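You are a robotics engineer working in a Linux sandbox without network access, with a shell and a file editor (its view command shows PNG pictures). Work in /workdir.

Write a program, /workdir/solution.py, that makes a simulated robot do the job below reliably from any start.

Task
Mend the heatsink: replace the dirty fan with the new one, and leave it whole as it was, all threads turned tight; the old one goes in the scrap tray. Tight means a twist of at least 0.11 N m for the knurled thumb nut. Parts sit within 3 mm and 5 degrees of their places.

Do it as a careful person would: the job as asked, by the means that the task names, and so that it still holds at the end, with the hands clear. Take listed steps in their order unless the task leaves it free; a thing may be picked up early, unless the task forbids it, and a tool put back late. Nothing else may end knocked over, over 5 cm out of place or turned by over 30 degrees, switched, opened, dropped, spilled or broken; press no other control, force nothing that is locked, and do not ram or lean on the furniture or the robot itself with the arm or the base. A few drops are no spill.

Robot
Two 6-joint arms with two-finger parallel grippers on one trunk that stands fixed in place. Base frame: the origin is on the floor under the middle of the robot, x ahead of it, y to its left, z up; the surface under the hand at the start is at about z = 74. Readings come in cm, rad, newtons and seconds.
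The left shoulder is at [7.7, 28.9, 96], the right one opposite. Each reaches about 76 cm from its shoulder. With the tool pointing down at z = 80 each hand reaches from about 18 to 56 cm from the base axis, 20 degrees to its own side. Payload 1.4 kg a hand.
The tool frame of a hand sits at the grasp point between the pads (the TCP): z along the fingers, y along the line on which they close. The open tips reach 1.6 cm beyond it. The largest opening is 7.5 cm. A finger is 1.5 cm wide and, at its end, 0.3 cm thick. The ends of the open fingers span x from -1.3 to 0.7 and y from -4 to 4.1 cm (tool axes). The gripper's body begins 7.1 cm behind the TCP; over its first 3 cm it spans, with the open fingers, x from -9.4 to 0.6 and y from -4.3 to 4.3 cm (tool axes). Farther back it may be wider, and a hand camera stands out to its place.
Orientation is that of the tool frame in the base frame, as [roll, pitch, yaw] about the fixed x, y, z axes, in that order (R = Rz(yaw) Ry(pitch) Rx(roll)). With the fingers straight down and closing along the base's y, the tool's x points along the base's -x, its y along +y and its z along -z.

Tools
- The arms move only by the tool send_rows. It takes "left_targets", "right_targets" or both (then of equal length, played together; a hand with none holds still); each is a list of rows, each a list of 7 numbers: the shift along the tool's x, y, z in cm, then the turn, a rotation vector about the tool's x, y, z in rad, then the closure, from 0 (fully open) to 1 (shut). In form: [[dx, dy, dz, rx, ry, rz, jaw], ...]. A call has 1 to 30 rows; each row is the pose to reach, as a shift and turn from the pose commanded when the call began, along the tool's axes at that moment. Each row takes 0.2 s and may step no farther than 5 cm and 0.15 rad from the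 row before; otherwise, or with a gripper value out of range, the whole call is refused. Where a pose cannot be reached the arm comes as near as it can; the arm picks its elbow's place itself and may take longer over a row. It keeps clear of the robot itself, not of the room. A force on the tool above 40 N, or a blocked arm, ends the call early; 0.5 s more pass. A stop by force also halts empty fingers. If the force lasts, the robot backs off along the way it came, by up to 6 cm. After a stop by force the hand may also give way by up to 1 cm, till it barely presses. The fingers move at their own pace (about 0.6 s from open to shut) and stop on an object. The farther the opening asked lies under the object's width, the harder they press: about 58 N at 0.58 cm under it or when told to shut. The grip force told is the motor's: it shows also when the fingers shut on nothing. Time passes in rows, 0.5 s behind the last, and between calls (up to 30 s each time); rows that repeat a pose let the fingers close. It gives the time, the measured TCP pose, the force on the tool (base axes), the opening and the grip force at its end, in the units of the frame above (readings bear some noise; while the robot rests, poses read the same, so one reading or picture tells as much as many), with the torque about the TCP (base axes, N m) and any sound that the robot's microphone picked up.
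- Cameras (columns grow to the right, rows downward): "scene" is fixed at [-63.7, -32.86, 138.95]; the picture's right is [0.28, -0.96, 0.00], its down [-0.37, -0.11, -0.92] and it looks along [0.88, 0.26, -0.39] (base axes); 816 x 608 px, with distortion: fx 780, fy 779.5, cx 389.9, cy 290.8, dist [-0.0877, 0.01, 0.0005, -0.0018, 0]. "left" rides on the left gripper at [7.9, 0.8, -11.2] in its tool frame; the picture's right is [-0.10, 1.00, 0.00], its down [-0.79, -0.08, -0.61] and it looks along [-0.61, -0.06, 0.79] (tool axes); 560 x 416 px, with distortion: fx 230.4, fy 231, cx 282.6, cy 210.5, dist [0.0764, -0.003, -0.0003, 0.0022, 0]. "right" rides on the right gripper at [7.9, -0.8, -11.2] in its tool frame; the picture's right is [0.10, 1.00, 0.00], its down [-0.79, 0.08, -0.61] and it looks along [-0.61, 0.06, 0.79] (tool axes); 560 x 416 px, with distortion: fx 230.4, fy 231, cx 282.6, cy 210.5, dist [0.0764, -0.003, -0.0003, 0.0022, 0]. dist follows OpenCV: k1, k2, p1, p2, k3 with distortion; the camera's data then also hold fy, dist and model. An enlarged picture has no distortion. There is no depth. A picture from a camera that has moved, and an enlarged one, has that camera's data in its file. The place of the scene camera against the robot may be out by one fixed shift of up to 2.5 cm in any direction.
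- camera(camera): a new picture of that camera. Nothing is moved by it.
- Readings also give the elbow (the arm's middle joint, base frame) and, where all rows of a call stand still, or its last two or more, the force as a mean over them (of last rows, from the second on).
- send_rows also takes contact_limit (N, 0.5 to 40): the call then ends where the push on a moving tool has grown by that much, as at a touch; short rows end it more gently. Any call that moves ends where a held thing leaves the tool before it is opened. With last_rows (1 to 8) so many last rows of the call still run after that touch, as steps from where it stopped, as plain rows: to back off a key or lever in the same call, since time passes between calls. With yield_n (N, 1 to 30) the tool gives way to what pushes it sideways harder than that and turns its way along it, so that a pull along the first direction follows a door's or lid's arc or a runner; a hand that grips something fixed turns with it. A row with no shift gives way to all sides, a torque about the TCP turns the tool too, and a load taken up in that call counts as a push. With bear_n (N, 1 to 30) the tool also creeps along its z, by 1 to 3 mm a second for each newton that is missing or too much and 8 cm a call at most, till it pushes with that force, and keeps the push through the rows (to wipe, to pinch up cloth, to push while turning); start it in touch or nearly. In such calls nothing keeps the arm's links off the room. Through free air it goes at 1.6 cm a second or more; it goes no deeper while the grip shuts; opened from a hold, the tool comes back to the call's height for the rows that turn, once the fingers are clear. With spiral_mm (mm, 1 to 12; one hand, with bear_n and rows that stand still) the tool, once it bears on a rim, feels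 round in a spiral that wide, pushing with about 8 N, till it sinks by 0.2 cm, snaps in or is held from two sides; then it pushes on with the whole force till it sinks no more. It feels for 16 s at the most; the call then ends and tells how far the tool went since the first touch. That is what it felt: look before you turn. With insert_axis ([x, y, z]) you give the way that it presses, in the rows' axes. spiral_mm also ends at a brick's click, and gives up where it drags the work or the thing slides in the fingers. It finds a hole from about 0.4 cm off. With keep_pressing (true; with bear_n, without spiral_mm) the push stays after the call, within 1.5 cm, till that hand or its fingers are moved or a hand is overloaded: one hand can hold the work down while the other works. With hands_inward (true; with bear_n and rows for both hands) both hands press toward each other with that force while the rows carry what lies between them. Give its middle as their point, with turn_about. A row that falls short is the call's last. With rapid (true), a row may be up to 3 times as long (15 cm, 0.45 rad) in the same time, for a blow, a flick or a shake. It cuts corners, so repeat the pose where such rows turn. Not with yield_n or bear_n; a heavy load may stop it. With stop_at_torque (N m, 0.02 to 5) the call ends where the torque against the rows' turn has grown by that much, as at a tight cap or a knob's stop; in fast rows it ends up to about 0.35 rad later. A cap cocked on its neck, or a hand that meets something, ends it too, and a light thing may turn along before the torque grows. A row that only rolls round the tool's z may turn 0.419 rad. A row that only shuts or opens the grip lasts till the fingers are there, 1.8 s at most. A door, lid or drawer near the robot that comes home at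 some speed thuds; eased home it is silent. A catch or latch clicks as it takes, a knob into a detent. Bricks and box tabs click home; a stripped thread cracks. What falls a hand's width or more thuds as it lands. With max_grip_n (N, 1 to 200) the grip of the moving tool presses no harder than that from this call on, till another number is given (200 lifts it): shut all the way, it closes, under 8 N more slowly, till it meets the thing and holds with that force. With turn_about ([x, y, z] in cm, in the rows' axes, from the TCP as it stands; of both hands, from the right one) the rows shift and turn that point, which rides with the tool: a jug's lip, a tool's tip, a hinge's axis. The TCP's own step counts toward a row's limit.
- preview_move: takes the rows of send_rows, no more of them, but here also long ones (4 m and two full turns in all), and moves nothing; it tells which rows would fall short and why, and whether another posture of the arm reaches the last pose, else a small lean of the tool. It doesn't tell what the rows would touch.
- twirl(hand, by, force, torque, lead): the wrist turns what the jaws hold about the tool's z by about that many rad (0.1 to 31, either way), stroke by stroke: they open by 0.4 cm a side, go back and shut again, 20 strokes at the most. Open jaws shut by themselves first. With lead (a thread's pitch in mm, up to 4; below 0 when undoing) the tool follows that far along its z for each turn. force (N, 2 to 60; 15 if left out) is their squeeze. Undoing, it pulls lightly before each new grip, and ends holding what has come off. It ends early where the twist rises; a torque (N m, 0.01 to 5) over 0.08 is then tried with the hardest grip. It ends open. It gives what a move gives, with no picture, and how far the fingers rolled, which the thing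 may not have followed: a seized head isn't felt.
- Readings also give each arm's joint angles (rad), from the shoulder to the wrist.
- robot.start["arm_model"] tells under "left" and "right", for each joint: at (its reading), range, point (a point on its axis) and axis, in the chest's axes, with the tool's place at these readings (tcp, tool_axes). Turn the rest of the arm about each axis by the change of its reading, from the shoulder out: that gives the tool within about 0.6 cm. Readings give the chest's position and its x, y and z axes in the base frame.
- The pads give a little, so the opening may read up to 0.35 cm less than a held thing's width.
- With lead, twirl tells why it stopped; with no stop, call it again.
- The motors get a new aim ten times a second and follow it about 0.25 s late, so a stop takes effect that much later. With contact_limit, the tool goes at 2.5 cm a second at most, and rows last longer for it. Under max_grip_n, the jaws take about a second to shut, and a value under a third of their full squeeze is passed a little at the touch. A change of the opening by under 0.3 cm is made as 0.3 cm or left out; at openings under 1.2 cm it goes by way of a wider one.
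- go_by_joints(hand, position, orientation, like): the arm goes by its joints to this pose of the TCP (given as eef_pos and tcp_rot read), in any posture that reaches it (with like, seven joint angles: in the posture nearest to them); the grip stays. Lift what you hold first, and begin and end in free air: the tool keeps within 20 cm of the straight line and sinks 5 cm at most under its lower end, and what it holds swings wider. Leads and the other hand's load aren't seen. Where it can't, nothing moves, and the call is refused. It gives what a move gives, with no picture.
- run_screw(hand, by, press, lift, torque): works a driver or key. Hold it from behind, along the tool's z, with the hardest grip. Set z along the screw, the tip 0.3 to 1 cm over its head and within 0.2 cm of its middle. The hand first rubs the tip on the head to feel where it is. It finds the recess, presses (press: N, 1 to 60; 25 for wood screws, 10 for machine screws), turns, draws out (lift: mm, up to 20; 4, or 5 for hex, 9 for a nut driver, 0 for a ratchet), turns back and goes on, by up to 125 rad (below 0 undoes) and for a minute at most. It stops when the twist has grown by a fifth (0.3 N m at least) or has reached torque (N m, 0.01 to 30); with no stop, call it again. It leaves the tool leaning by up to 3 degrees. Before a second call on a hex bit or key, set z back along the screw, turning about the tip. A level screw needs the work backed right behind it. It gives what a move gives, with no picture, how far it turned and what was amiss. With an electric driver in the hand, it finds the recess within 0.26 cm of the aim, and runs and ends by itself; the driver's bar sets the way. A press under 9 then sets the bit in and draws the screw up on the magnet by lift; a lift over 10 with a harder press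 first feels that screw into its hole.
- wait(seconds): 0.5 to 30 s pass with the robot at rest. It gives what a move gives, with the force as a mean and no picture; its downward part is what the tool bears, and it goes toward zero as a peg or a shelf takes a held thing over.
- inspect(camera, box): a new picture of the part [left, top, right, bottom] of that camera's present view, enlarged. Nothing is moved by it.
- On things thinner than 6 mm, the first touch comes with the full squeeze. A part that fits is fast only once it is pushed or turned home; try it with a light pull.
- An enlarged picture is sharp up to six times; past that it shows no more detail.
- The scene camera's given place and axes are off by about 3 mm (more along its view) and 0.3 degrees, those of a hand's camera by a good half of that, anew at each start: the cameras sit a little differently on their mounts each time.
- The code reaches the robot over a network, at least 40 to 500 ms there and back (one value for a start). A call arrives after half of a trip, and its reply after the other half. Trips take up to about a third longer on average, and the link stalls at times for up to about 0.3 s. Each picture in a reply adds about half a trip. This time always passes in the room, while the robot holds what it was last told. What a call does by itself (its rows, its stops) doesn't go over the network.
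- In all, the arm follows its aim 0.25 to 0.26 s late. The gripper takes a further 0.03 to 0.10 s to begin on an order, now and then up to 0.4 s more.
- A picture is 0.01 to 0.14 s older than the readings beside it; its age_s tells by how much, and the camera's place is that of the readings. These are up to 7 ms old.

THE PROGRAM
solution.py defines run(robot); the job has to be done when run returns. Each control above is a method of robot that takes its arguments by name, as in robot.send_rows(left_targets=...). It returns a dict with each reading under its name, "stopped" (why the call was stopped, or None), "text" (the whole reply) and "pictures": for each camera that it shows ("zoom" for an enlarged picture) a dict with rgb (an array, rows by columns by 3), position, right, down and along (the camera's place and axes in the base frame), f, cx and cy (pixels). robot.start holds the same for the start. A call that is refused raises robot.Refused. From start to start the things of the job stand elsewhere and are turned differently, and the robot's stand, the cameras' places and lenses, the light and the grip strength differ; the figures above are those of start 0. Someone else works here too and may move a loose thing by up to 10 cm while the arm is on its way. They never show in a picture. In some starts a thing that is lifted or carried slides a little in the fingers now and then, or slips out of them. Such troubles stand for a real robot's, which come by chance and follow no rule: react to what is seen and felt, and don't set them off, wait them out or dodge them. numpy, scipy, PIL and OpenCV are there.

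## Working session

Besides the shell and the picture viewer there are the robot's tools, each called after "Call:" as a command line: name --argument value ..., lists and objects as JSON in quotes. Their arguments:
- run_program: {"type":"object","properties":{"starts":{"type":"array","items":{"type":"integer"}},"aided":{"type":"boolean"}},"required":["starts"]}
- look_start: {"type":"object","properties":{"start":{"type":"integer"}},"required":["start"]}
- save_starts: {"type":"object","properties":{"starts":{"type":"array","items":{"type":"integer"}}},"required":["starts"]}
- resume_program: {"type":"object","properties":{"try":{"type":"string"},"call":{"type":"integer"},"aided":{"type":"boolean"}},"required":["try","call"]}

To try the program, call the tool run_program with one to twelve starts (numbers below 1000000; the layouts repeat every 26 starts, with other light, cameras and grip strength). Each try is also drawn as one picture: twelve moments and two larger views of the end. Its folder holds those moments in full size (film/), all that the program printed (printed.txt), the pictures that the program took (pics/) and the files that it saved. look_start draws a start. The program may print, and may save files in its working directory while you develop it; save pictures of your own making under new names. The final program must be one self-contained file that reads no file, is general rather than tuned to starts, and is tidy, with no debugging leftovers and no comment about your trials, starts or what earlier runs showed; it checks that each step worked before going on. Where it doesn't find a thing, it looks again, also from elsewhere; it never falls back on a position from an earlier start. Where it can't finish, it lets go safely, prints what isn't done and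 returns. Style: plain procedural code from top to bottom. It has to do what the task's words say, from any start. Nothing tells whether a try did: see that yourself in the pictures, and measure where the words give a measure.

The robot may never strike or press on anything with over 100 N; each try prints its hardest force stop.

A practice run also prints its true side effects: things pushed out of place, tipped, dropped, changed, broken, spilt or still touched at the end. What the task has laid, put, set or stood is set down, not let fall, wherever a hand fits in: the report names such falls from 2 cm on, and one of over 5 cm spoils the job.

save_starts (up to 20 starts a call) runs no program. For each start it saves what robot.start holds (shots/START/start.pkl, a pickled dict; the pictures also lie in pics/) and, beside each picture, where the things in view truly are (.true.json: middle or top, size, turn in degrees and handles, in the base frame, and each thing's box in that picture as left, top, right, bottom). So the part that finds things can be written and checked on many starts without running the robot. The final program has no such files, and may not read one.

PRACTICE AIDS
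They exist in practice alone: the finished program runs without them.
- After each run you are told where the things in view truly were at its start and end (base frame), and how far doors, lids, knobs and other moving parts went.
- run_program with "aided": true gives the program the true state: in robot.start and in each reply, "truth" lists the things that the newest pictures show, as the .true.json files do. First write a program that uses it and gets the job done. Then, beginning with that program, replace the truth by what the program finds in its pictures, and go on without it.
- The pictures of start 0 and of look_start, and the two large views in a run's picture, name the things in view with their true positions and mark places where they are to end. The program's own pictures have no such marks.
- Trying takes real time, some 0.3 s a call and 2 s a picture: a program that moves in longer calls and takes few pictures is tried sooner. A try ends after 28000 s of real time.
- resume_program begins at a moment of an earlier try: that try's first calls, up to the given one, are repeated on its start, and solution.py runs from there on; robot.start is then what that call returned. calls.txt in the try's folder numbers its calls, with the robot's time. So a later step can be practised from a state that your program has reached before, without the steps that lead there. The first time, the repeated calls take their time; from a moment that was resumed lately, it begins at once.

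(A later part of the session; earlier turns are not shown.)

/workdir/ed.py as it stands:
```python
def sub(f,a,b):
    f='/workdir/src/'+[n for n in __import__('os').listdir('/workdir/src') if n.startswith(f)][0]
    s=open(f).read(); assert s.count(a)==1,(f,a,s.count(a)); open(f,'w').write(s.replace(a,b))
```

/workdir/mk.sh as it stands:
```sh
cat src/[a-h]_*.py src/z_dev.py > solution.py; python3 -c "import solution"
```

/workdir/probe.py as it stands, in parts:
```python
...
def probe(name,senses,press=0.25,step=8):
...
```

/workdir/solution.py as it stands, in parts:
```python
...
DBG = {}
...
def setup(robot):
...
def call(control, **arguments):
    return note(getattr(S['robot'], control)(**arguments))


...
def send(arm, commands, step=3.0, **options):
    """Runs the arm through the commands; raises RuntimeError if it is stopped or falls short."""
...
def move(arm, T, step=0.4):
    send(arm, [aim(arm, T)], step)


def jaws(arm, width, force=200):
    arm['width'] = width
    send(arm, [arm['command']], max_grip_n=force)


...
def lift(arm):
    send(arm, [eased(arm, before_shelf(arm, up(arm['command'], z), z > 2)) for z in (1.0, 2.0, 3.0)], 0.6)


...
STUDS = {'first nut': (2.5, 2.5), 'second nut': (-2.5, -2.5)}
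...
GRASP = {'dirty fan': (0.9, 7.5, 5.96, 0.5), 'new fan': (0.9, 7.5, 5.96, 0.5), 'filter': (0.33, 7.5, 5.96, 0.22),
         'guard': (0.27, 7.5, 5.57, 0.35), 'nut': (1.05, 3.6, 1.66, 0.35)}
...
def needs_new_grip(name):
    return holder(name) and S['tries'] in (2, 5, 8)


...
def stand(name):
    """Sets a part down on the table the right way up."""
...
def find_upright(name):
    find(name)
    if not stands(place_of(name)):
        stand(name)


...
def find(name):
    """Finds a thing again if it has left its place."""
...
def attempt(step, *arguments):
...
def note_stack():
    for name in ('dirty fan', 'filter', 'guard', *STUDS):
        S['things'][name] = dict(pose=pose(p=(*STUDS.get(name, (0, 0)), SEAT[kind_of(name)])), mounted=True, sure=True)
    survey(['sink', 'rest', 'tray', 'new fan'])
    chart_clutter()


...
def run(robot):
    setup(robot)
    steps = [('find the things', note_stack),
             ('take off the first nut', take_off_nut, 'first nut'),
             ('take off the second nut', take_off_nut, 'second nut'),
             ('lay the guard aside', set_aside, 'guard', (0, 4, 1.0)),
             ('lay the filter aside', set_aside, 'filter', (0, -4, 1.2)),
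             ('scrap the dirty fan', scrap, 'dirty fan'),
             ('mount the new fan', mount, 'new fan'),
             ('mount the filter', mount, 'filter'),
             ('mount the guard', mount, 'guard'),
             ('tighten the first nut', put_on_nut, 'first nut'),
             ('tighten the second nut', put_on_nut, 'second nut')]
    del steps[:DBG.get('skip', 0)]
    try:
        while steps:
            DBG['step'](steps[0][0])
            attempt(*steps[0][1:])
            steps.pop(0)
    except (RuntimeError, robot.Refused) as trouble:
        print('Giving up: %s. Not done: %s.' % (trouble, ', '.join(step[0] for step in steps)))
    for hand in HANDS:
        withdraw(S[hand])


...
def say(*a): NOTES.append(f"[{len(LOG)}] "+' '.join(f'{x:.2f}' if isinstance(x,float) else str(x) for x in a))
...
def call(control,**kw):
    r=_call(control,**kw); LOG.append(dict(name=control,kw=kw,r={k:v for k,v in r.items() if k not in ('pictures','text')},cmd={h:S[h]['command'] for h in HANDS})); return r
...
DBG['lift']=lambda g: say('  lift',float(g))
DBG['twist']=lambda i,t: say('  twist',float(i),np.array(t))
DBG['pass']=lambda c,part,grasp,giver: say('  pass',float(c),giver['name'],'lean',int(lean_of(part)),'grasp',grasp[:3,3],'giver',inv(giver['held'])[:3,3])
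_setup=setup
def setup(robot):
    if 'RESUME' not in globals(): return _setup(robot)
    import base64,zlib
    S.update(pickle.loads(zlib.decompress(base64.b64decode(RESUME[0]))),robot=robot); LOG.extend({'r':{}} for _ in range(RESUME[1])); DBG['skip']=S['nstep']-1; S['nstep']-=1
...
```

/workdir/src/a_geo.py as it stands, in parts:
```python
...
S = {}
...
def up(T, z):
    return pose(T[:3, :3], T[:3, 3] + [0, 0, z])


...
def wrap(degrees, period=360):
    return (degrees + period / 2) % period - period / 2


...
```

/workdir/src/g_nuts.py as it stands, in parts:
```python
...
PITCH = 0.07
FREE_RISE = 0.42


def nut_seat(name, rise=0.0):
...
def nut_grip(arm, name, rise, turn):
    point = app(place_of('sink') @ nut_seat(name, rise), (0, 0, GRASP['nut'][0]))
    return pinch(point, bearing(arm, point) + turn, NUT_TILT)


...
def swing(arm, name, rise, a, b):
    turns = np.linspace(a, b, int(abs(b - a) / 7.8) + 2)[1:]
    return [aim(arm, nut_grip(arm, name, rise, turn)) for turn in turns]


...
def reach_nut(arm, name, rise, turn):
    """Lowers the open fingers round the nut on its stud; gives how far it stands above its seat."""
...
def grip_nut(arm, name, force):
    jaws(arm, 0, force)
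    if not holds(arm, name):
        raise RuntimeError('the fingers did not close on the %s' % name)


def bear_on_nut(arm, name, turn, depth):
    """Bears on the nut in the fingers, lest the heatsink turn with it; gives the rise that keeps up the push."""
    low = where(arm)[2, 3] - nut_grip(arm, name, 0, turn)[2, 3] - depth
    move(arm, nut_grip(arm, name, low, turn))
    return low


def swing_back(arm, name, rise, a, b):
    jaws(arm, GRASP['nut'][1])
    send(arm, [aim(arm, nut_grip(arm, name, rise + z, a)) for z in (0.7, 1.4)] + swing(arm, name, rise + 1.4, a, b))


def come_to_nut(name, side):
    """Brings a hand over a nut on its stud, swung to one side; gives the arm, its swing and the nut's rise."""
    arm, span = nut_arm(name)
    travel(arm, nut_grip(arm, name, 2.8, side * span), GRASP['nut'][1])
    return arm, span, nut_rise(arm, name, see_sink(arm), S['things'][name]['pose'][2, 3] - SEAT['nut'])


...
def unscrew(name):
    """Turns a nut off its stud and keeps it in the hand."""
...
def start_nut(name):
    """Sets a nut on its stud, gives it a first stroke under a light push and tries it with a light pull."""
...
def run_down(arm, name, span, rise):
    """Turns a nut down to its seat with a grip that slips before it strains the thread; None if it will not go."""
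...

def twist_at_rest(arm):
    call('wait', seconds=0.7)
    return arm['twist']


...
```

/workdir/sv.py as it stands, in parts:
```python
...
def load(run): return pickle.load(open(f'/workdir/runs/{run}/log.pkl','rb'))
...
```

View /workdir/m1.png

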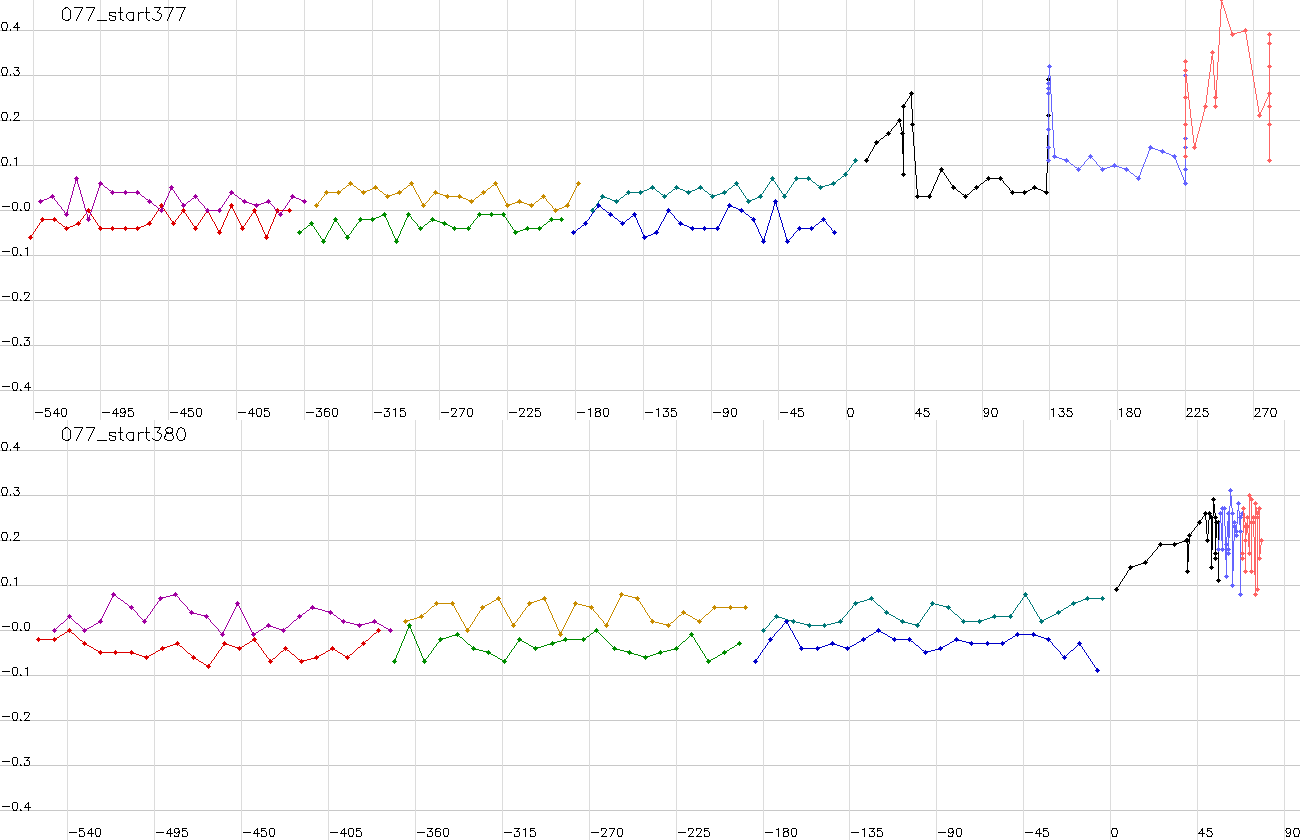

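```bash
cd /workdir && sed -n 60,138p src/b_models.py; ls runs/077_start377/pics | wc -l; ls runs/077_start377/pics | tail -5; python3 - <<'EOF'
import numpy as np
np.set_printoptions(precision=2,suppress=True,linewidth=200)
P=np.load('runs/077_start377/probe.npy')
for i,r in enumerate(P):
    if r[0]>=6 or r[0]==5 and r[2]<-60: print(i,int(r[0]),int(r[2]),'yaw',int((-135-r[3])%360),'mov',r[7],'tq',r[8:11],'F',r[11:14],r[14])
EOF
```

```text
def tray_outline(eye):
    """From close by, the inner rim of a near wall stands in for its foot, which may be out of view."""
    outer, inner = block(eye, 6.5, 6, 0.3, 3.5, 1, 60), block(eye, 6.2, 5.7, 3.5, 3.5, 0, 60)
    return np.where((facing(eye, outer) & (norm(eye) < 24))[:, None], inner, outer)


def frame(eye, high, polarity, n):
    """The edges that bound a square part against its background, from whatever side it is seen."""
    edges = [line(rz(a) @ (3, -2.6, z), rz(a) @ (3, 2.6, z), rz(a) @ (1, 0, s), polarity, n) for a in SQUARE
             for z, s in ((0, -1), (high, 1)) if ((rz(-a) @ eye)[0] > 3) != (s * (eye[2] - z) > 0)]
    for a in SQUARE if abs(eye[2]) < 0.6 * norm(eye) else ():
        if (rz(-a) @ eye > 3)[:2].sum() == 1:
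            post = rz(a) @ (2.55, 2.55, 0)
            flanks = rod(eye, line(post, post + (0, 0, high), (0, 0, 0), polarity, int(5 * high)), 0.45)
            edges.append(flanks[flanks[:, 6:9] @ rz(a) @ (1, 1, 0) > 0])
    return edges


def cross(inner, outer, half, height, polarity, n):
    return [line(rz(a) @ (inner, half * s, height), rz(a) @ (outer, half * s, height), rz(a) @ (0, s, 0), polarity, n)
            for a in SQUARE for s in (-1, 1)]


def fan_outline(eye, label):
    face = 2.51 if eye[2] > 1.25 else 0
    hub = ([circle((0, 0, 2.437), label, -1, 24)] if face
           else [circle((0, 0, 0), 1.26, 0, 16), *cross(1.35, 2.7, 0.17, 0, 0, 5)])
    return np.vstack([*frame(eye, 2.51, 0, 20), circle((0, 0, face), 2.84, 0, 60), *hub, *holes(face, 0.225, 1, 12)])


def filter_outline(eye):
    edges = frame(eye, 0.71, 1, 24)
    if eye[2] > 0:
        return np.vstack([*edges, circle((0, 0, 0.62), 2.683, -1, 48), *cross(0.3, 2.5, 0.1, 0.62, 1, 6),
                          *holes(0.71, 0.225, 1, 8)])
    rim, mesh = circle((0, 0, 0), 2.683, 0, 48), circle((0, 0, 0.53), 2.683, -1, 48)
    bars = np.vstack(cross(0.3, 2.3, 0.11, 0.53, 1, 6))
    bars[~facing(eye, bars), 2] = 0.38
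    return np.vstack([*edges, rim, mesh[~facing(eye, mesh)], bars, *holes(0, 0.225, 1, 8)])


def guard_outline(eye):
    rings = [circle((0, 0, 0.735), radius, 0, n, 0.077)
             for radius, n in ((0.597, 16), (1.147, 24), (1.697, 32), (2.247, 32), (2.738, 32))]
    spokes = [line((0.5 * x, 0.5 * y, 0.59), (1.7 * x, 1.7 * y, 0.59), (x, -y, 0), 0, 12, 0.077)
              for x in (-1, 1) for y in (-1, 1)]
    face, back = (0.168, 0.02) if eye[2] > 0 else (0.02, 0.168)
    eyelets = np.vstack(holes(face, 0.46, 0, 16))
    eyelets[facing(eye, eyelets), 2] = back
    return np.vstack([*rings, *spokes, eyelets, *holes(face, 0.227, 0, 10)])


def nut_outline(eye):
    top, under = circle((0, 0, 1.945), 0.905, 0, 64), circle((0, 0, 1.0), 0.903, 0, 64)
    rim = circle((0, 0, 2.04), 0.83, 0, 48)
    flanks = rod(eye, line((0, 0, 1.1), (0, 0, 1.85), (0, 0, 0), 0, 8), 0.92)
    if eye[2] > 0.3 * norm(eye):
        return np.vstack([top[~facing(eye, top)], under[facing(eye, under)], rim[facing(eye, rim)], flanks])
    foot, stem = circle((0, 0, 0), 0.37, 0, 28), rod(eye, line((0, 0, 0.05), (0, 0, 0.75), (0, 0, 0), 0, 12), 0.39)
    if eye[2] < -0.6 * norm(eye):
        return np.vstack([top[facing(eye, top)], under, foot[::3], circle((0, 0, 0), 0.21, 0, 12), flanks, stem[::4]])
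    return np.vstack([rim[facing(eye, rim) != (eye[2] > 2)], under[facing(eye, under)],
                      foot[facing(eye, foot) != (eye[2] < 0)], flanks, stem])


FINGER = np.array([[-4.005, 0.118, -2.648], [-1.639, -0.029, 0.071], [-0.369, -0.059, 1.304],
                   [0.616, -0.031, 1.401], [0.776, 0.115, 1.49], [0.771, 0.644, -1.435], [0.788, 1.99, -4.686]])


def finger_outline(opening):
    edges = []
    for s in (-1, 1):
        P = (FINGER + [0, opening / 2, 0]) * [1, s, 1]
        for a, side, n in ((0, -1, 16), (1, -1, 10), (2, -1, 8), (4, 1, 16), (5, 1, 20)):
            trim = (P[a + 1] - P[a]) * 0.06
            edges.append(line(P[a] + trim, P[a + 1] - trim, (0, side * s, 0), 1, n))
    return np.vstack(edges)


464
785_zoom.png
788_zoom.json
788_zoom.png
791_zoom.json
791_zoom.png
133 5 -67 yaw 335 mov 0.04 tq [-0.04  0.05  0.07] F [-2.3 -1.3  0.1] 1.66
134 5 -75 yaw 343 mov 0.14 tq [-0.03  0.05  0.05] F [-1.  -1.5  0.6] 1.66
135 5 -83 yaw 351 mov 0.06 tq [-0.05  0.1   0.06] F [-1.2 -1.4  0.4] 1.66
136 5 -91 yaw 359 mov 0.1 tq [-0.01 -0.01  0.08] F [-1.6 -0.5  0.1] 1.66
137 5 -99 yaw 6 mov 0.11 tq [ 0.08 -0.1   0.11] F [-2.9 -1.2 -0.5] 1.66
138 6 77 yaw 13 mov 0.2 tq [ 0.02 -0.1   0.11] F [-0.1 -0.6  1.3] 1.64
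139 6 69 yaw 20 mov 0.21 tq [ 0.01 -0.04  0.15] F [ 0.6 -0.3  1.7] 1.64
140 6 61 yaw 28 mov 0.22 tq [ 0.04 -0.03  0.17] F [1.4 0.1 2.3] 1.64
141 6 53 yaw 35 mov 0.43 tq [-0.01  0.14  0.2 ] F [0.8 0.  2.1] 1.64
142 6 45 yaw 37 mov 0.23 tq [0.01 0.   0.17] F [ 2.4 -0.5  2.1] 1.66
143 6 37 yaw 38 mov 0.13 tq [0.   0.23 0.08] F [2.4 0.1 0.9] 1.63
144 6 29 yaw 38 mov 0.31 tq [-0.01  0.13  0.23] F [1.1 0.2 1.4] 1.63
145 6 21 yaw 43 mov 0.46 tq [-0.14  0.07  0.26] F [2.5 0.8 1.2] 1.64
146 6 13 yaw 44 mov 0.36 tq [0.   0.1  0.19] F [ 0.6 -0.8  0.8] 1.66
147 6 5 yaw 47 mov 0.08 tq [0.06 0.1  0.03] F [-0.3  0.2  0.3] 1.66
148 6 -3 yaw 55 mov 0.11 tq [0.09 0.02 0.03] F [-1.4 -1.3  0.5] 1.66
149 6 -11 yaw 63 mov 0.07 tq [0.09 0.06 0.09] F [ 0.8 -0.8  1.5] 1.66
150 6 -19 yaw 71 mov 0.13 tq [ 0.12 -0.04  0.05] F [-1.8  0.3  0.9] 1.66
151 6 -27 yaw 79 mov 0.08 tq [-0.02 -0.01  0.03] F [-1.7 -1.3  0. ] 1.66
152 6 -35 yaw 86 mov 0.08 tq [ 0.01 -0.04  0.05] F [-0.9 -2.   0.4] 1.66
153 6 -43 yaw 94 mov 0.1 tq [-0.08 -0.05  0.07] F [-1.1 -1.2  0.6] 1.66
154 6 -51 yaw 102 mov 0.08 tq [-0.1  -0.03  0.07] F [-0.4 -0.6  1. ] 1.66
155 6 -59 yaw 110 mov 0.03 tq [ 0.19 -0.22  0.04] F [-2.8 -1.2  0.9] 1.66
156 6 -67 yaw 118 mov 0.07 tq [-0.16  0.11  0.04] F [-1.9 -1.9  0.6] 1.66
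157 6 -75 yaw 125 mov 0.07 tq [-0.15  0.18  0.05] F [ 1.3 -0.6  0.5] 1.66
158 6 -83 yaw 133 mov 0.06 tq [-0.22  0.13  0.04] F [-0.6 -0.7  1.5] 1.66
159 6 -91 yaw 134 mov 0.36 tq [ 0.04 -0.01  0.21] F [-1.  -1.6  0.5] 1.63
160 6 -99 yaw 134 mov 0.4 tq [ 0.05 -0.16  0.29] F [-0.6 -0.1  1.9] 1.64
161 7 77 yaw 134 mov 0.28 tq [ 0.06 -0.05  0.18] F [1.8 1.1 1.8] 1.66
162 7 69 yaw 134 mov 0.12 tq [-0.08  0.18  0.11] F [ 0.9 -1.5  0.8] 1.63
163 7 61 yaw 134 mov 0.28 tq [ 0.03 -0.06  0.27] F [1.2 0.3 2.1] 1.63
164 7 53 yaw 134 mov 0.27 tq [-0.01  0.05  0.26] F [1.8 0.8 1.6] 1.66
165 7 45 yaw 134 mov 0.18 tq [-0.06  0.18  0.14] F [2.7 1.1 2.3] 1.64
166 7 37 yaw 134 mov 0.38 tq [-0.06  0.1   0.28] F [ 1.  -0.5  0.7] 1.63
167 7 29 yaw 135 mov 0.38 tq [-0.06  0.16  0.32] F [1.9 0.2 1.3] 1.64
168 7 21 yaw 138 mov 0.19 tq [0.02 0.25 0.12] F [ 2.8 -0.1  0.4] 1.67
169 7 13 yaw 146 mov 0.13 tq [0.09 0.2  0.11] F [2.6 1.7 0.6] 1.67
170 7 5 yaw 154 mov 0.12 tq [0.09 0.18 0.09] F [3.7 1.2 0.4] 1.67
171 7 -3 yaw 162 mov 0.13 tq [0.08 0.18 0.12] F [2.7 0.4 1. ] 1.67
172 7 -11 yaw 170 mov 0.03 tq [ 0.03 -0.02  0.09] F [-0.1  0.4  0.2] 1.67
173 7 -19 yaw 178 mov 0.15 tq [ 0.01 -0.04  0.1 ] F [-1.8 -0.2  0.4] 1.67
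174 7 -27 yaw 186 mov 0.18 tq [ 0.19 -0.08  0.09] F [-1.1 -0.7 -0.3] 1.67
175 7 -35 yaw 194 mov 0.08 tq [ 0.04 -0.16  0.07] F [-1.3 -1.2 -1. ] 1.67
176 7 -43 yaw 202 mov 0.15 tq [ 0.14 -0.04  0.14] F [ 0.1 -0.7  0. ] 1.67
177 7 -51 yaw 210 mov 0.17 tq [-0.04  0.1   0.13] F [1.3 1.3 1.4] 1.67
178 7 -59 yaw 218 mov 0.19 tq [ 0.1  -0.11  0.12] F [ 0.6 -1.7  1.1] 1.67
179 7 -67 yaw 225 mov 0.08 tq [-0.09  0.11  0.06] F [-1.1 -1.1 -0.8] 1.67
180 7 -75 yaw 225 mov 0.15 tq [ 0.01 -0.02  0.14] F [-0.9 -1.8  0.3] 1.63
181 7 -83 yaw 225 mov 0.37 tq [ 0.17 -0.24  0.3 ] F [-1.6 -2.5  0.3] 1.64
182 7 -91 yaw 225 mov 0.29 tq [-0.01  0.06  0.16] F [-2.2 -1.7  0.9] 1.66
183 7 -99 yaw 225 mov 0.17 tq [ 0.13 -0.18  0.09] F [-2.5 -1.3  0.7] 1.63
184 8 77 yaw 225 mov 0.18 tq [0.02 0.01 0.19] F [1.3 0.2 1.3] 1.63
185 8 69 yaw 225 mov 0.4 tq [0.01 0.12 0.33] F [-0.8 -0.7  1.3] 1.64
186 8 61 yaw 225 mov 0.22 tq [0.   0.11 0.25] F [ 0.2 -0.4  0.6] 1.66
187 8 53 yaw 225 mov 0.18 tq [-0.03  0.28  0.12] F [1.4 0.9 2. ] 1.63
188 8 45 yaw 225 mov 0.4 tq [0.03 0.17 0.31] F [ 1.3 -0.3  1.2] 1.64
189 8 37 yaw 231 mov 0.16 tq [0.03 0.23 0.14] F [ 1.5 -0.8  0.8] 1.67
190 8 29 yaw 238 mov 0.38 tq [0.15 0.44 0.23] F [ 0.7 -1.1  0.6] 1.67
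191 8 21 yaw 243 mov 0.51 tq [0.19 0.26 0.35] F [ 2.4 -0.1  1.6] 1.67
192 8 13 yaw 245 mov 0.42 tq [0.29 0.26 0.25] F [-0.4 -1.5  1. ] 1.67
193 8 5 yaw 245 mov 0.3 tq [0.07 0.   0.23] F [ 0.2 -0.1  2.1] 1.64
194 8 -3 yaw 249 mov 0.59 tq [0.14 0.24 0.47] F [ 1.3 -1.6  2.1] 1.66
195 8 -11 yaw 256 mov 0.48 tq [0.14 0.33 0.39] F [ 1.4 -1.5  2.2] 1.66
196 8 -19 yaw 265 mov 0.36 tq [0.17 0.27 0.4 ] F [-2.2 -2.2  1.6] 1.66
197 8 -27 yaw 274 mov 0.4 tq [0.1  0.11 0.21] F [-1.5 -1.9  0.7] 1.66
198 8 -35 yaw 281 mov 0.36 tq [0.02 0.17 0.26] F [-0.1 -1.5  2.5] 1.66
199 8 -43 yaw 281 mov 0.4 tq [ 0.12 -0.05  0.32] F [-2.  -2.5  0.4] 1.67
200 8 -51 yaw 281 mov 0.12 tq [ 0.24 -0.13  0.11] F [-0.6 -1.9  1.6] 1.67
201 8 -59 yaw 281 mov 0.37 tq [0.14 0.03 0.26] F [-0.6 -0.5  0.9] 1.66
202 8 -67 yaw 281 mov 0.53 tq [ 0.12 -0.13  0.39] F [-2.  -1.7  0.5] 1.68
203 8 -75 yaw 281 mov 0.24 tq [ 0.19 -0.25  0.19] F [-1.7 -0.2  1.9] 1.68
204 8 -83 yaw 281 mov 0.3 tq [ 0.15 -0.05  0.23] F [-2.  -1.   0.6] 1.66
205 8 -91 yaw 281 mov 0.42 tq [ 0.18 -0.18  0.37] F [0.6 0.3 1.1] 1.67
206 8 -99 yaw 281 mov 0.4 tq [ 0.13 -0.18  0.32] F [-1.5 -0.9  1.3] 1.69
```

```bash
cd /workdir && python3 - <<'EOF'
s=open('src/g_nuts.py').read()
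i=s.index('def twist_at_rest'); 
s=s[:i]+'''def twist_at_rest(arm, least=-1.0):
    """The wrist's twist about the vertical, as a mean of four readings unless the first is under least."""
    twists = []
    while len(twists) < 4 and (not twists or twists[0] > least):
        call('wait', seconds=0.5)
        twists.append(arm['twist'])
    return np.mean(twists)


def tighten(arm, name, span, rise):
    """Turns a seated nut in small steps until the wrist feels half as much twist again as is asked for.
    A nut that only catches on the guard feels the same, so it is eased back and must turn stiffly all the way up."""
    def twist_to(goal):
        move(arm, nut_grip(arm, name, low, goal))
        twist = twist_at_rest(arm, idle + 0.7 * TIGHT) - idle
        DBG['step twist'](arm, name, goal, twist)
        return twist

    catches = 0
    for _ in range(900 // span):
        rise = reach_nut(arm, name, rise, span)
        send(arm, swing(arm, name, rise, span, span - 15))
        idle = twist_at_rest(arm)
        grip_nut(arm, name, 200)
        low = bear_on_nut(arm, name, span - 15, 0.25)
        for turn in range(span - 21, -span, -6):
            if twist_to(turn) > 1.45 * TIGHT:
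                send(arm, swing(arm, name, low, turn, turn + 20))
                DBG['step twist'](arm, name, turn + 20, twist_at_rest(arm) - idle)
                send(arm, swing(arm, name, low, turn + 20, turn + 14))
                before, home = twist_to(turn + 8), twist_to(turn)
                if before > TIGHT and home > 1.3 * TIGHT or catches == 30:
                    DBG['twist'](idle)
                    jaws(arm, GRASP['nut'][1])
                    return lift(arm)
                catches += 1
        DBG['twist'](idle)
        swing_back(arm, name, rise, turn, span)
    raise RuntimeError('the %s does not come tight' % name)


def put_on_nut(name):
    find('sink')
    find_upright(name)
    if needs_new_grip(name):
        stand(name)
    if not S['things'][name]['mounted']:
        start_nut(name)
    arm, span, rise = come_to_nut(name, 1)
    rise = run_down(arm, name, span, rise)
    if rise is None:
        unscrew(name)
        raise RuntimeError('the %s does not run down' % name)
    tighten(arm, name, span, rise)


def try_nut(name):
    """Tries a tightened nut again, as the other one may have drawn the stack away from under it."""
    find('sink')
    find(name)
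    arm, span, rise = come_to_nut(name, 1)
    tighten(arm, name, span, rise)
'''
s=s.replace("FREE_RISE = 0.42\n","FREE_RISE = 0.42\nTIGHT = 0.11\n")
open('src/g_nuts.py','w').write(s)
from ed import sub
sub('h',"""             ('tighten the second nut', put_on_nut, 'second nut')]""","""             ('tighten the second nut', put_on_nut, 'second nut'),
             ('try the first nut again', try_nut, 'first nut')]""")
sub('z',"""DBG['twist']=lambda i,t: say('  twist',float(i),np.array(t))
""","""TW=[]
def _tw(arm,name,goal,twist):
    past=''
    if 'truth' in S['robot'].start and (twist>.075 or twist<-.03 or len(TW)%4==0):
        t=call('inspect',camera=arm['name'],box=[200,100,360,260])['truth']
        t=t if isinstance(t,list) else t.get('things') or list(t.values())[0]
        t=t if isinstance(t,list) else t['things']
        n=[x for x in t if 'nut' in x['name'] and np.hypot(*(np.array(x['centre'][:2])-arm['read'][:2,3]))<3.2]
        past='@%d'%wrap(-135-n[0]['yaw']) if n else ''
    TW.append('%d%s%s'%(round(100*twist),'' if arm['opening']>1.65 else 's',past))
DBG['step twist']=_tw
def _twist(i): say('  twist',float(i),' '.join(TW)); TW.clear()
DBG['twist']=_twist
""")
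EOF
sh mk.sh; grep -n "def wrap" -A3 src/a_geo.py; cat >> solution.py <<'EOF'
def _run(robot):
    setup(robot); note_stack()
    for n in STUDS: attempt(take_off_nut,n)
    attempt(set_aside,'guard',(0,4,1.0)); attempt(mount,'guard')
    for n in STUDS: say('STEP',n); attempt(put_on_nut,n)
    for n in STUDS: say('STEP again',n); attempt(try_nut,n)
EOF
```

```text
80:def wrap(degrees, period=360):
81-    return (degrees + period / 2) % period - period / 2
82-
83-
```

```bash
cd /workdir && python3 - <<'EOF'
from ed import sub
sub('g',"""                send(arm, swing(arm, name, low, turn, turn + 20))
""","""                move(arm, nut_grip(arm, name, low, turn + 20))
""")
sub('g',"""                send(arm, swing(arm, name, low, turn + 20, turn + 14))
""","")
EOF
sh mk.sh; cat > short.py <<'EOF'
def _run(robot):
    setup(robot); note_stack()
    for n in STUDS: attempt(take_off_nut,n)
    attempt(set_aside,'guard',(0,4,1.0)); attempt(mount,'guard')
    for n in STUDS: say('STEP',n); attempt(put_on_nut,n)
    for n in STUDS: say('STEP again',n); attempt(try_nut,n)
EOF
cat short.py >> solution.py; python3 -c "import solution"
```

```text
(no output)
```

Call:
run_program --starts '[377,375,374,378,372,366]' --aided true

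```text
start 377: the program ran to its end; ended at 1439 s after 609 calls; force stops 4, the hardest at 46 N; side effects: cool leaflet is still touched; picture: runs/078_start377/film.png
truly, at the start (base frame, cm): new fan middle [30.8, -13.4, 75.2], turned -34.0 degrees; dust filter middle [45.3, -8.5, 82.6], turned -135.0 degrees; wire guard middle [45.3, -8.5, 83.4], turned -135.0 degrees; knurled thumb nut middle [45.3, -4.9, 84.1], turned -135.0 degrees; knurled thumb nut middle [45.3, -12.0, 84.1], turned -135.0 degrees; dirty fan middle [45.3, -8.5, 81.0], turned -135.0 degrees; cool scrap top [56.9, 6.0, 74.4], turned -135.0 degrees; brown parts box lid flap middle [27.6, -31.1, 74.1], turned to 0.0 degrees (shut 90.0, open 0.0); ribbed parts rest middle [40.7, -26.5, 74.6], turned -135.0 degrees; brown parts box lid middle [21.0, -37.6, 74.1], turned to 0.0 degrees (shut 90.0, open 0.0); brown parts box left lid wing middle [13.7, -29.9, 74.1], turned to 0.0 degrees (shut 90.0, open 0.0); copper heatsink middle [45.3, -8.5, 78.9], turned -135.0 degrees; brown parts box right lid wing middle [28.8, -44.9, 74.1], turned to 0.0 degrees (shut 90.0, open 0.0); leaflet middle [65.7, -37.3, 87.3], turned -143.0 degrees; scrap tray middle [56.9, 6.0, 75.7], turned -135.0 degrees
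truly, at the end (base frame, cm): new fan middle [30.8, -13.4, 75.2], turned -34.0 degrees; dust filter middle [45.2, -8.5, 82.6], turned -135.0 degrees; wire guard middle [45.3, -8.4, 83.4], turned -135.0 degrees; knurled thumb nut middle [27.8, -22.8, 74.8], turned -1.0 degrees; knurled thumb nut middle [33.4, -4.9, 75.0], turned -161.0 degrees; dirty fan middle [45.2, -8.5, 81.0], turned -135.0 degrees; cool scrap top [56.9, 6.0, 74.4], turned -135.0 degrees; leaflet middle [73.8, -42.8, 88.5], turned -135.0 degrees; ribbed parts rest middle [40.7, -26.5, 74.6], turned -135.0 degrees; brown parts box right lid wing middle [29.3, -44.8, 74.2], turned to 0.0 degrees (shut 90.0, open 0.0); door middle [44.0, 72.3, 99.9], turned to 0.0 degrees (shut 0.0, open 100.0); brown parts box lid flap middle [28.1, -31.0, 74.1], turned to 0.0 degrees (shut 90.0, open 0.0)
truly, parts that move: brown parts box lid flap turns from 90 (shut) to 0 (open) degrees: 0 at the start, 0 to 0 on the way, 0 at the end; brown parts box lid turns from 90 (shut) to 0 (open) degrees: 0 at the start, 0 to 0 on the way, -0 at the end; brown parts box left lid wing turns from 90 (shut) to 0 (open) degrees: 0 at the start, 0 to 0 on the way, 0 at the end; brown parts box right lid wing turns from 90 (shut) to 0 (open) degrees: 0 at the start, 0 to 0 on the way, 0 at the end; brown parts box back wall turns from 90 (shut) to 0 (open) degrees: -0 at the start, -0 to -0 on the way, 0 at the end; brown parts box right back ear turns from 90 (shut) to 0 (open) degrees: 0 at the start, 0 to 0 on the way, 0 at the end; door turns from 0 (shut) to 100 (open) degrees: 0 at the start, 0 to 0 on the way, 0 at the end; door lever turns from 0 (shut) to 40 (open) degrees: -0 at the start, -0 to -0 on the way,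 -0 at the end
Trying again: the first nut is not where it was
Trying again: the first nut is not where it was
Trying again: stopped in row 14 (right hand): the force on the tool passed its limit at 40 N (the readings are from after the stop); the commanded pose is now the measured one
Trying again: the first nut is not where it was
Trying again: the first nut is not where it was
Trying again: stopped in row 11 (right hand): the force on the tool passed its limit at 46 N (the readings are from after the stop); the commanded pose is now the measured one
Trying again: the hand is held up
Trying again: stopped in row 7 (right hand): the force on the tool passed its limit at 45 N (the readings are from after the stop); the commanded pose is now the measured one
Trying again: stopped in row 9 (right hand): the force on the tool passed its limit at 43 N (the readings are from after the stop); the commanded pose is now the measured one
CRASH RuntimeError('the first nut is not where it was')

start 375: the program ran to its end; ended at 1511 s after 817 calls; force stops 0; side effects: none; picture: runs/078_start375/film.png
truly, at the start (base frame, cm): new fan middle [33.5, -15.9, 75.2], turned 44.0 degrees; dust filter middle [48.8, -12.0, 82.6], turned -135.0 degrees; wire guard middle [48.8, -12.0, 83.4], turned -135.0 degrees; knurled thumb nut middle [48.8, -8.5, 84.1], turned -135.0 degrees; knurled thumb nut middle [48.8, -15.5, 84.1], turned -135.0 degrees; dirty fan middle [48.8, -12.0, 81.0], turned -135.0 degrees; cool scrap top [60.5, 2.5, 74.4], turned -135.0 degrees; brown parts box lid flap middle [31.1, -34.6, 74.1], turned to 0.0 degrees (shut 90.0, open 0.0); ribbed parts rest middle [44.2, -30.0, 74.6], turned -135.0 degrees; copper heatsink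 middle [48.8, -12.0, 78.9], turned -135.0 degrees; brown parts box left lid wing middle [17.3, -33.4, 74.1], turned to 0.0 degrees (shut 90.0, open 0.0); brown parts box lid middle [24.6, -41.2, 74.1], turned to 0.0 degrees (shut 90.0, open 0.0); brown parts box right lid wing middle [32.3, -48.5, 74.1], turned to 0.0 degrees (shut 90.0, open 0.0); brown parts box back wall middle [17.7, -48.0, 74.1], turned to -0.0 degrees (shut 90.0, open 0.0); scrap tray middle [60.5, 2.5, 75.7], turned -135.0 degrees; brown parts box right back ear middle [26.0, -56.3, 74.1], turned to 0.0 degrees (shut 90.0, open 0.0)
truly, at the end (base frame, cm): new fan middle [33.5, -15.9, 75.2], turned 44.0 degrees; dust filter middle [48.7, -12.1, 82.6], turned -135.0 degrees; wire guard middle [48.8, -12.0, 83.4], turned -134.0 degrees; knurled thumb nut middle [48.8, -8.5, 84.1], turned -161.0 degrees; knurled thumb nut middle [48.8, -15.6, 84.1], turned -162.0 degrees; dirty fan middle [48.7, -12.1, 81.0], turned -135.0 degrees; cool scrap top [60.5, 2.5, 74.4], turned -135.0 degrees; copper heatsink middle [48.8, -12.0, 78.9], turned -135.0 degrees; ribbed parts rest middle [44.2, -30.0, 74.6], turned -135.0 degrees; scrap tray middle [60.5, 2.5, 75.7], turned -135.0 degrees; brown parts box lid flap middle [31.1, -34.6, 74.1], turned to 0.0 degrees (shut 90.0, open 0.0); leaflet middle [69.4, -41.2, 87.3], turned -142.0 degrees; brown parts box lid middle [24.6, -41.2, 74.1], turned to 0.0 degrees (shut 90.0, open 0.0); door middle [47.5, 68.7, 99.9], turned to 0.0 degrees (shut 0.0, open 100.0); brown parts box left lid wing middle [17.3, -33.4, 74.1], turned to 0.0 degrees (shut 90.0, open 0.0); brown parts box right lid wing middle [32.3, -48.5, 74.1], turned to 0.0 degrees (shut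 90.0, open 0.0)
truly, parts that move: brown parts box lid flap turns from 90 (shut) to 0 (open) degrees: 0 at the start, 0 to 0 on the way, 0 at the end; brown parts box left lid wing turns from 90 (shut) to 0 (open) degrees: 0 at the start, 0 to 0 on the way, 0 at the end; brown parts box lid turns from 90 (shut) to 0 (open) degrees: 0 at the start, 0 to 0 on the way, 0 at the end; brown parts box right lid wing turns from 90 (shut) to 0 (open) degrees: 0 at the start, 0 to 0 on the way, 0 at the end; brown parts box back wall turns from 90 (shut) to 0 (open) degrees: -0 at the start, -0 to -0 on the way, -0 at the end; brown parts box right back ear turns from 90 (shut) to 0 (open) degrees: 0 at the start, 0 to 0 on the way, 0 at the end; door turns from 0 (shut) to 100 (open) degrees: 0 at the start, 0 to 0 on the way, 0 at the end; door lever turns from 0 (shut) to 40 (open) degrees: -0 at the start, -0 to -0 on the way, -0 at the end
Trying again: the second nut has not taken the thread

start 374: the program ran to its end; ended at 1563 s after 950 calls; force stops 0; side effects: none; picture: runs/078_start374/film.png
truly, at the start (base frame, cm): new fan middle [30.5, 0.9, 75.2], turned 121.0 degrees; dust filter middle [45.3, 5.7, 82.6], turned -135.0 degrees; wire guard middle [45.3, 5.7, 83.4], turned -135.0 degrees; knurled thumb nut middle [45.3, 9.2, 84.1], turned -135.0 degrees; knurled thumb nut middle [45.3, 2.1, 84.1], turned -135.0 degrees; dirty fan middle [45.3, 5.7, 81.0], turned -135.0 degrees; cool scrap top [56.9, 20.2, 74.4], turned -135.0 degrees; brown parts box lid flap middle [27.6, -17.0, 74.1], turned to 0.0 degrees (shut 90.0, open 0.0); ribbed parts rest middle [40.7, -12.4, 74.6], turned -135.0 degrees; brown parts box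 left lid wing middle [13.7, -15.8, 74.1], turned to 0.0 degrees (shut 90.0, open 0.0); brown parts box lid middle [21.0, -23.5, 74.1], turned to 0.0 degrees (shut 90.0, open 0.0); copper heatsink middle [45.3, 5.7, 78.9], turned -135.0 degrees; brown parts box right lid wing middle [28.8, -30.8, 74.1], turned to 0.0 degrees (shut 90.0, open 0.0); brown parts box back wall middle [14.2, -30.4, 74.1], turned to -0.0 degrees (shut 90.0, open 0.0); scrap tray middle [56.9, 20.2, 75.7], turned -135.0 degrees; brown parts box right back ear middle [22.4, -38.7, 74.1], turned to 0.0 degrees (shut 90.0, open 0.0)
truly, at the end (base frame, cm): new fan middle [30.5, 0.9, 75.2], turned 121.0 degrees; dust filter middle [45.2, 5.7, 82.6], turned -135.0 degrees; wire guard middle [45.3, 5.7, 83.4], turned -134.0 degrees; knurled thumb nut middle [45.3, 9.2, 84.1], turned -147.0 degrees; knurled thumb nut middle [45.3, 2.2, 84.1], turned 63.0 degrees; dirty fan middle [45.3, 5.7, 81.0], turned -135.0 degrees; cool scrap top [56.9, 20.2, 74.4], turned -135.0 degrees; copper heatsink middle [45.3, 5.7, 78.9], turned -135.0 degrees; ribbed parts rest middle [40.7, -12.4, 74.6], turned -135.0 degrees; scrap tray middle [56.9, 20.2, 75.7], turned -135.0 degrees; brown parts box right lid wing middle [28.8, -30.8, 74.1], turned to 0.0 degrees (shut 90.0, open 0.0); brown parts box right back ear middle [22.4, -38.7, 74.1], turned to 0.0 degrees (shut 90.0, open 0.0); brown parts box lid flap middle [27.6, -17.0, 74.1], turned to 0.0 degrees (shut 90.0, open 0.0); leaflet middle [30.7, -61.1, 87.3], turned -135.0 degrees; brown parts box lid middle [21.0, -23.5, 74.1], turned to 0.0 degrees (shut 90.0, open 0.0); brown parts box back wall middle [14.2, -30.4, 74.1], turned to -0.0 degrees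 (shut 90.0, open 0.0)
truly, parts that move: brown parts box lid flap turns from 90 (shut) to 0 (open) degrees: 0 at the start, 0 to 0 on the way, 0 at the end; brown parts box left lid wing turns from 90 (shut) to 0 (open) degrees: 0 at the start, 0 to 0 on the way, 0 at the end; brown parts box lid turns from 90 (shut) to 0 (open) degrees: 0 at the start, 0 to 0 on the way, 0 at the end; brown parts box right lid wing turns from 90 (shut) to 0 (open) degrees: 0 at the start, 0 to 0 on the way, 0 at the end; brown parts box back wall turns from 90 (shut) to 0 (open) degrees: -0 at the start, -0 to -0 on the way, -0 at the end; brown parts box right back ear turns from 90 (shut) to 0 (open) degrees: 0 at the start, 0 to 0 on the way, 0 at the end; brown parts box right side turns from 90 (shut) to 0 (open) degrees: 0 at the start, 0 to 0 on the way, 0 at the end
Trying again: stopped in row 21 (left hand): the held thing left the tool; the commanded pose is now the measured one
Trying again: stopped in row 15 (left hand): the held thing left the tool; the commanded pose is now the measured one

start 378: the program ran to its end; ended at 1637 s after 1013 calls; force stops 0; side effects: none; picture: runs/078_start378/film.png
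truly, at the start (base frame, cm): new fan middle [24.2, -5.7, 75.2], turned -159.0 degrees; dust filter middle [45.3, 5.7, 82.6], turned -135.0 degrees; wire guard middle [45.3, 5.7, 83.4], turned -135.0 degrees; knurled thumb nut middle [45.3, 9.2, 84.1], turned -135.0 degrees; knurled thumb nut middle [45.3, 2.1, 84.1], turned -135.0 degrees; dirty fan middle [45.3, 5.7, 81.0], turned -135.0 degrees; cool scrap top [56.9, 20.2, 74.4], turned -135.0 degrees; brown parts box lid flap middle [27.6, -17.0, 74.1], turned to 0.0 degrees (shut 90.0, open 0.0); copper heatsink middle [45.3, 5.7, 78.9], turned -135.0 degrees; ribbed parts rest middle [40.7, -12.4, 74.6], turned -135.0 degrees; brown parts box left lid wing middle [13.7, -15.8, 74.1], turned to 0.0 degrees (shut 90.0, open 0.0); brown parts box lid middle [21.0, -23.5, 74.1], turned to 0.0 degrees (shut 90.0, open 0.0); brown parts box right lid wing middle [28.8, -30.8, 74.1], turned to 0.0 degrees (shut 90.0, open 0.0); scrap tray middle [56.9, 20.2, 75.7], turned -135.0 degrees; brown parts box back wall middle [14.2, -30.4, 74.1], turned to -0.0 degrees (shut 90.0, open 0.0); brown parts box right back ear middle [22.4, -38.7, 74.1], turned to 0.0 degrees (shut 90.0, open 0.0)
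truly, at the end (base frame, cm): new fan middle [24.2, -5.7, 75.2], turned -159.0 degrees; dust filter middle [45.2, 5.7, 82.6], turned -135.0 degrees; wire guard middle [45.3, 5.7, 83.4], turned -134.0 degrees; knurled thumb nut middle [45.2, 9.2, 84.1], turned -151.0 degrees; knurled thumb nut middle [45.3, 2.2, 84.1], turned 23.0 degrees; dirty fan middle [45.2, 5.7, 81.0], turned -135.0 degrees; cool scrap top [56.9, 20.2, 74.4], turned -135.0 degrees; copper heatsink middle [45.2, 5.7, 78.9], turned -135.0 degrees; ribbed parts rest middle [40.7, -12.4, 74.6], turned -135.0 degrees; scrap tray middle [56.9, 20.2, 75.7], turned -135.0 degrees; brown parts box right back ear middle [22.4, -38.7, 74.1], turned to 0.0 degrees (shut 90.0, open 0.0); brown parts box right lid wing middle [28.8, -30.8, 74.1], turned to 0.0 degrees (shut 90.0, open 0.0); brown parts box lid flap middle [27.6, -17.0, 74.1], turned to 0.0 degrees (shut 90.0, open 0.0); leaflet middle [30.7, -61.1, 87.3], turned -135.0 degrees; brown parts box back wall middle [14.2, -30.4, 74.1], turned to -0.0 degrees (shut 90.0, open 0.0); brown parts box right side middle [15.2, -45.9, 74.1], turned to 0.0 degrees (shut 90.0, open 0.0)
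truly, parts that move: brown parts box lid flap turns from 90 (shut) to 0 (open) degrees: 0 at the start, 0 to 0 on the way, 0 at the end; brown parts box left lid wing turns from 90 (shut) to 0 (open) degrees: 0 at the start, 0 to 0 on the way, 0 at the end; brown parts box lid turns from 90 (shut) to 0 (open) degrees: 0 at the start, 0 to 0 on the way, 0 at the end; brown parts box right lid wing turns from 90 (shut) to 0 (open) degrees: 0 at the start, 0 to 0 on the way, 0 at the end; brown parts box back wall turns from 90 (shut) to 0 (open) degrees: -0 at the start, -0 to -0 on the way, -0 at the end; brown parts box right back ear turns from 90 (shut) to 0 (open) degrees: 0 at the start, 0 to 0 on the way, 0 at the end; brown parts box right side turns from 90 (shut) to 0 (open) degrees: 0 at the start, 0 to 0 on the way, 0 at the end
Trying again: stopped in row 18 (left hand): the held thing left the tool; the commanded pose is now the measured one

start 372: the program ran to its end; ended at 1683 s after 818 calls; force stops 0; side effects: none; picture: runs/078_start372/film.png
truly, at the start (base frame, cm): new fan middle [25.4, -2.7, 75.2], turned -25.0 degrees; dust filter middle [41.7, 2.1, 82.6], turned -135.0 degrees; wire guard middle [41.7, 2.1, 83.4], turned -135.0 degrees; knurled thumb nut middle [41.7, 5.7, 84.1], turned -135.0 degrees; knurled thumb nut middle [41.7, -1.4, 84.1], turned -135.0 degrees; dirty fan middle [41.7, 2.1, 81.0], turned -135.0 degrees; cool scrap top [53.4, 16.6, 74.4], turned -135.0 degrees; ribbed parts rest middle [37.1, -15.9, 74.6], turned -135.0 degrees; brown parts box lid flap middle [24.0, -20.5, 74.1], turned to 0.0 degrees (shut 90.0, open 0.0); copper heatsink middle [41.7, 2.1, 78.9], turned -135.0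 degrees; brown parts box lid middle [17.5, -27.0, 74.1], turned to 0.0 degrees (shut 90.0, open 0.0); brown parts box right lid wing middle [25.3, -34.3, 74.1], turned to 0.0 degrees (shut 90.0, open 0.0); scrap tray middle [53.4, 16.6, 75.7], turned -135.0 degrees; leaflet middle [72.4, -15.3, 87.3], turned -143.0 degrees
truly, at the end (base frame, cm): new fan middle [25.4, -2.7, 75.2], turned -25.0 degrees; dust filter middle [41.7, 2.1, 82.6], turned -135.0 degrees; wire guard middle [41.7, 2.1, 83.4], turned -135.0 degrees; knurled thumb nut middle [41.7, 5.7, 84.1], turned 147.0 degrees; knurled thumb nut middle [41.7, -1.4, 84.1], turned 176.0 degrees; dirty fan middle [41.7, 2.1, 81.0], turned -135.0 degrees; cool scrap top [53.4, 16.6, 74.4], turned -135.0 degrees; copper heatsink middle [41.7, 2.1, 78.9], turned -135.0 degrees; ribbed parts rest middle [37.1, -15.9, 74.6], turned -135.0 degrees; scrap tray middle [53.4, 16.6, 75.7], turned -135.0 degrees; brown parts box lid flap middle [24.0, -20.5, 74.1], turned to 0.0 degrees (shut 90.0, open 0.0); leaflet middle [75.2, -18.2, 87.3], turned -133.0 degrees; door lever middle [60.8, 62.5, 102.1], turned to -0.0 degrees (shut 0.0, open 40.0)
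truly, parts that move: brown parts box lid flap turns from 90 (shut) to 0 (open) degrees: 0 at the start, 0 to 0 on the way, 0 at the end; brown parts box lid turns from 90 (shut) to 0 (open) degrees: 0 at the start, 0 to 0 on the way, 0 at the end; brown parts box right lid wing turns from 90 (shut) to 0 (open) degrees: 0 at the start, 0 to 0 on the way, 0 at the end; brown parts box right back ear turns from 90 (shut) to 0 (open) degrees: 0 at the start, 0 to 0 on the way, 0 at the end; brown parts box back wall turns from 90 (shut) to 0 (open) degrees: -0 at the start, -0 to -0 on the way, -0 at the end; brown parts box right side turns from 90 (shut) to 0 (open) degrees: 0 at the start, 0 to 0 on the way, 0 at the end; door lever turns from 0 (shut) to 40 (open) degrees: -0 at the start, -0 to -0 on the way, -0 at the end
Trying again: stopped in row 19 (right hand): the held thing left the tool; the commanded pose is now the measured one

start 366: the program ran to its end; ended at 1708 s after 1016 calls; force stops 0; side effects: none; picture: runs/078_start366/film.png
truly, at the start (base frame, cm): new fan middle [32.8, 0.5, 75.2], turned 69.0 degrees; dust filter middle [48.8, 9.2, 82.6], turned -135.0 degrees; wire guard middle [48.8, 9.2, 83.4], turned -135.0 degrees; knurled thumb nut middle [48.8, 12.7, 84.1], turned -135.0 degrees; knurled thumb nut middle [48.8, 5.7, 84.1], turned -135.0 degrees; dirty fan middle [48.8, 9.2, 81.0], turned -135.0 degrees; cool scrap top [60.5, 23.7, 74.4], turned -135.0 degrees; brown parts box lid flap middle [31.1, -13.4, 74.1], turned to 0.0 degrees (shut 90.0, open 0.0); brown parts box left lid wing middle [17.3, -12.2, 74.1], turned to 0.0 degrees (shut 90.0, open 0.0); brown parts box lid middle [24.6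, -20.0, 74.1], turned to 0.0 degrees (shut 90.0, open 0.0); ribbed parts rest middle [44.2, -8.8, 74.6], turned -135.0 degrees; brown parts box right lid wing middle [32.3, -27.3, 74.1], turned to 0.0 degrees (shut 90.0, open 0.0); brown parts box back wall middle [17.7, -26.8, 74.1], turned to -0.0 degrees (shut 90.0, open 0.0); copper heatsink middle [48.8, 9.2, 78.9], turned -135.0 degrees; brown parts box right back ear middle [26.0, -35.1, 74.1], turned to 0.0 degrees (shut 90.0, open 0.0); brown parts box middle [10.5, -34.1, 74.1], turned -45.0 degrees
truly, at the end (base frame, cm): new fan middle [32.8, 0.5, 75.2], turned 69.0 degrees; dust filter middle [48.8, 9.2, 82.6], turned -135.0 degrees; wire guard middle [48.8, 9.3, 83.4], turned -135.0 degrees; knurled thumb nut middle [48.8, 12.8, 84.1], turned -113.0 degrees; knurled thumb nut middle [48.8, 5.7, 84.1], turned -161.0 degrees; dirty fan middle [48.8, 9.2, 81.0], turned -135.0 degrees; cool scrap top [60.5, 23.7, 74.4], turned -135.0 degrees; copper heatsink middle [48.8, 9.2, 78.9], turned -135.0 degrees; ribbed parts rest middle [44.2, -8.8, 74.6], turned -135.0 degrees; scrap tray middle [60.5, 23.7, 75.7], turned -135.0 degrees; brown parts box right back ear middle [26.0, -35.1, 74.1], turned to 0.0 degrees (shut 90.0, open 0.0); leaflet middle [34.2, -57.5, 87.3], turned -135.0 degrees; brown parts box right side middle [18.8, -42.3, 74.1], turned to 0.0 degrees (shut 90.0, open 0.0); brown parts box lid flap middle [31.1, -13.4, 74.1], turned to 0.0 degrees (shut 90.0, open 0.0); brown parts box right lid wing middle [32.3, -27.3, 74.1], turned to 0.0 degrees (shut 90.0, open 0.0); leaflet middle [78.1, -2.2, 87.3], turned -142.0 degrees
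truly, parts that move: brown parts box lid flap turns from 90 (shut) to 0 (open) degrees: 0 at the start, 0 to 0 on the way, 0 at the end; brown parts box left lid wing turns from 90 (shut) to 0 (open) degrees: 0 at the start, 0 to 0 on the way, 0 at the end; brown parts box lid turns from 90 (shut) to 0 (open) degrees: 0 at the start, 0 to 0 on the way, 0 at the end; brown parts box right lid wing turns from 90 (shut) to 0 (open) degrees: 0 at the start, 0 to 0 on the way, 0 at the end; brown parts box back wall turns from 90 (shut) to 0 (open) degrees: -0 at the start, -0 to -0 on the way, -0 at the end; brown parts box right back ear turns from 90 (shut) to 0 (open) degrees: 0 at the start, 0 to 0 on the way, 0 at the end; brown parts box right side turns from 90 (shut) to 0 (open) degrees: 0 at the start, 0 to 0 on the way, 0 at the end
```

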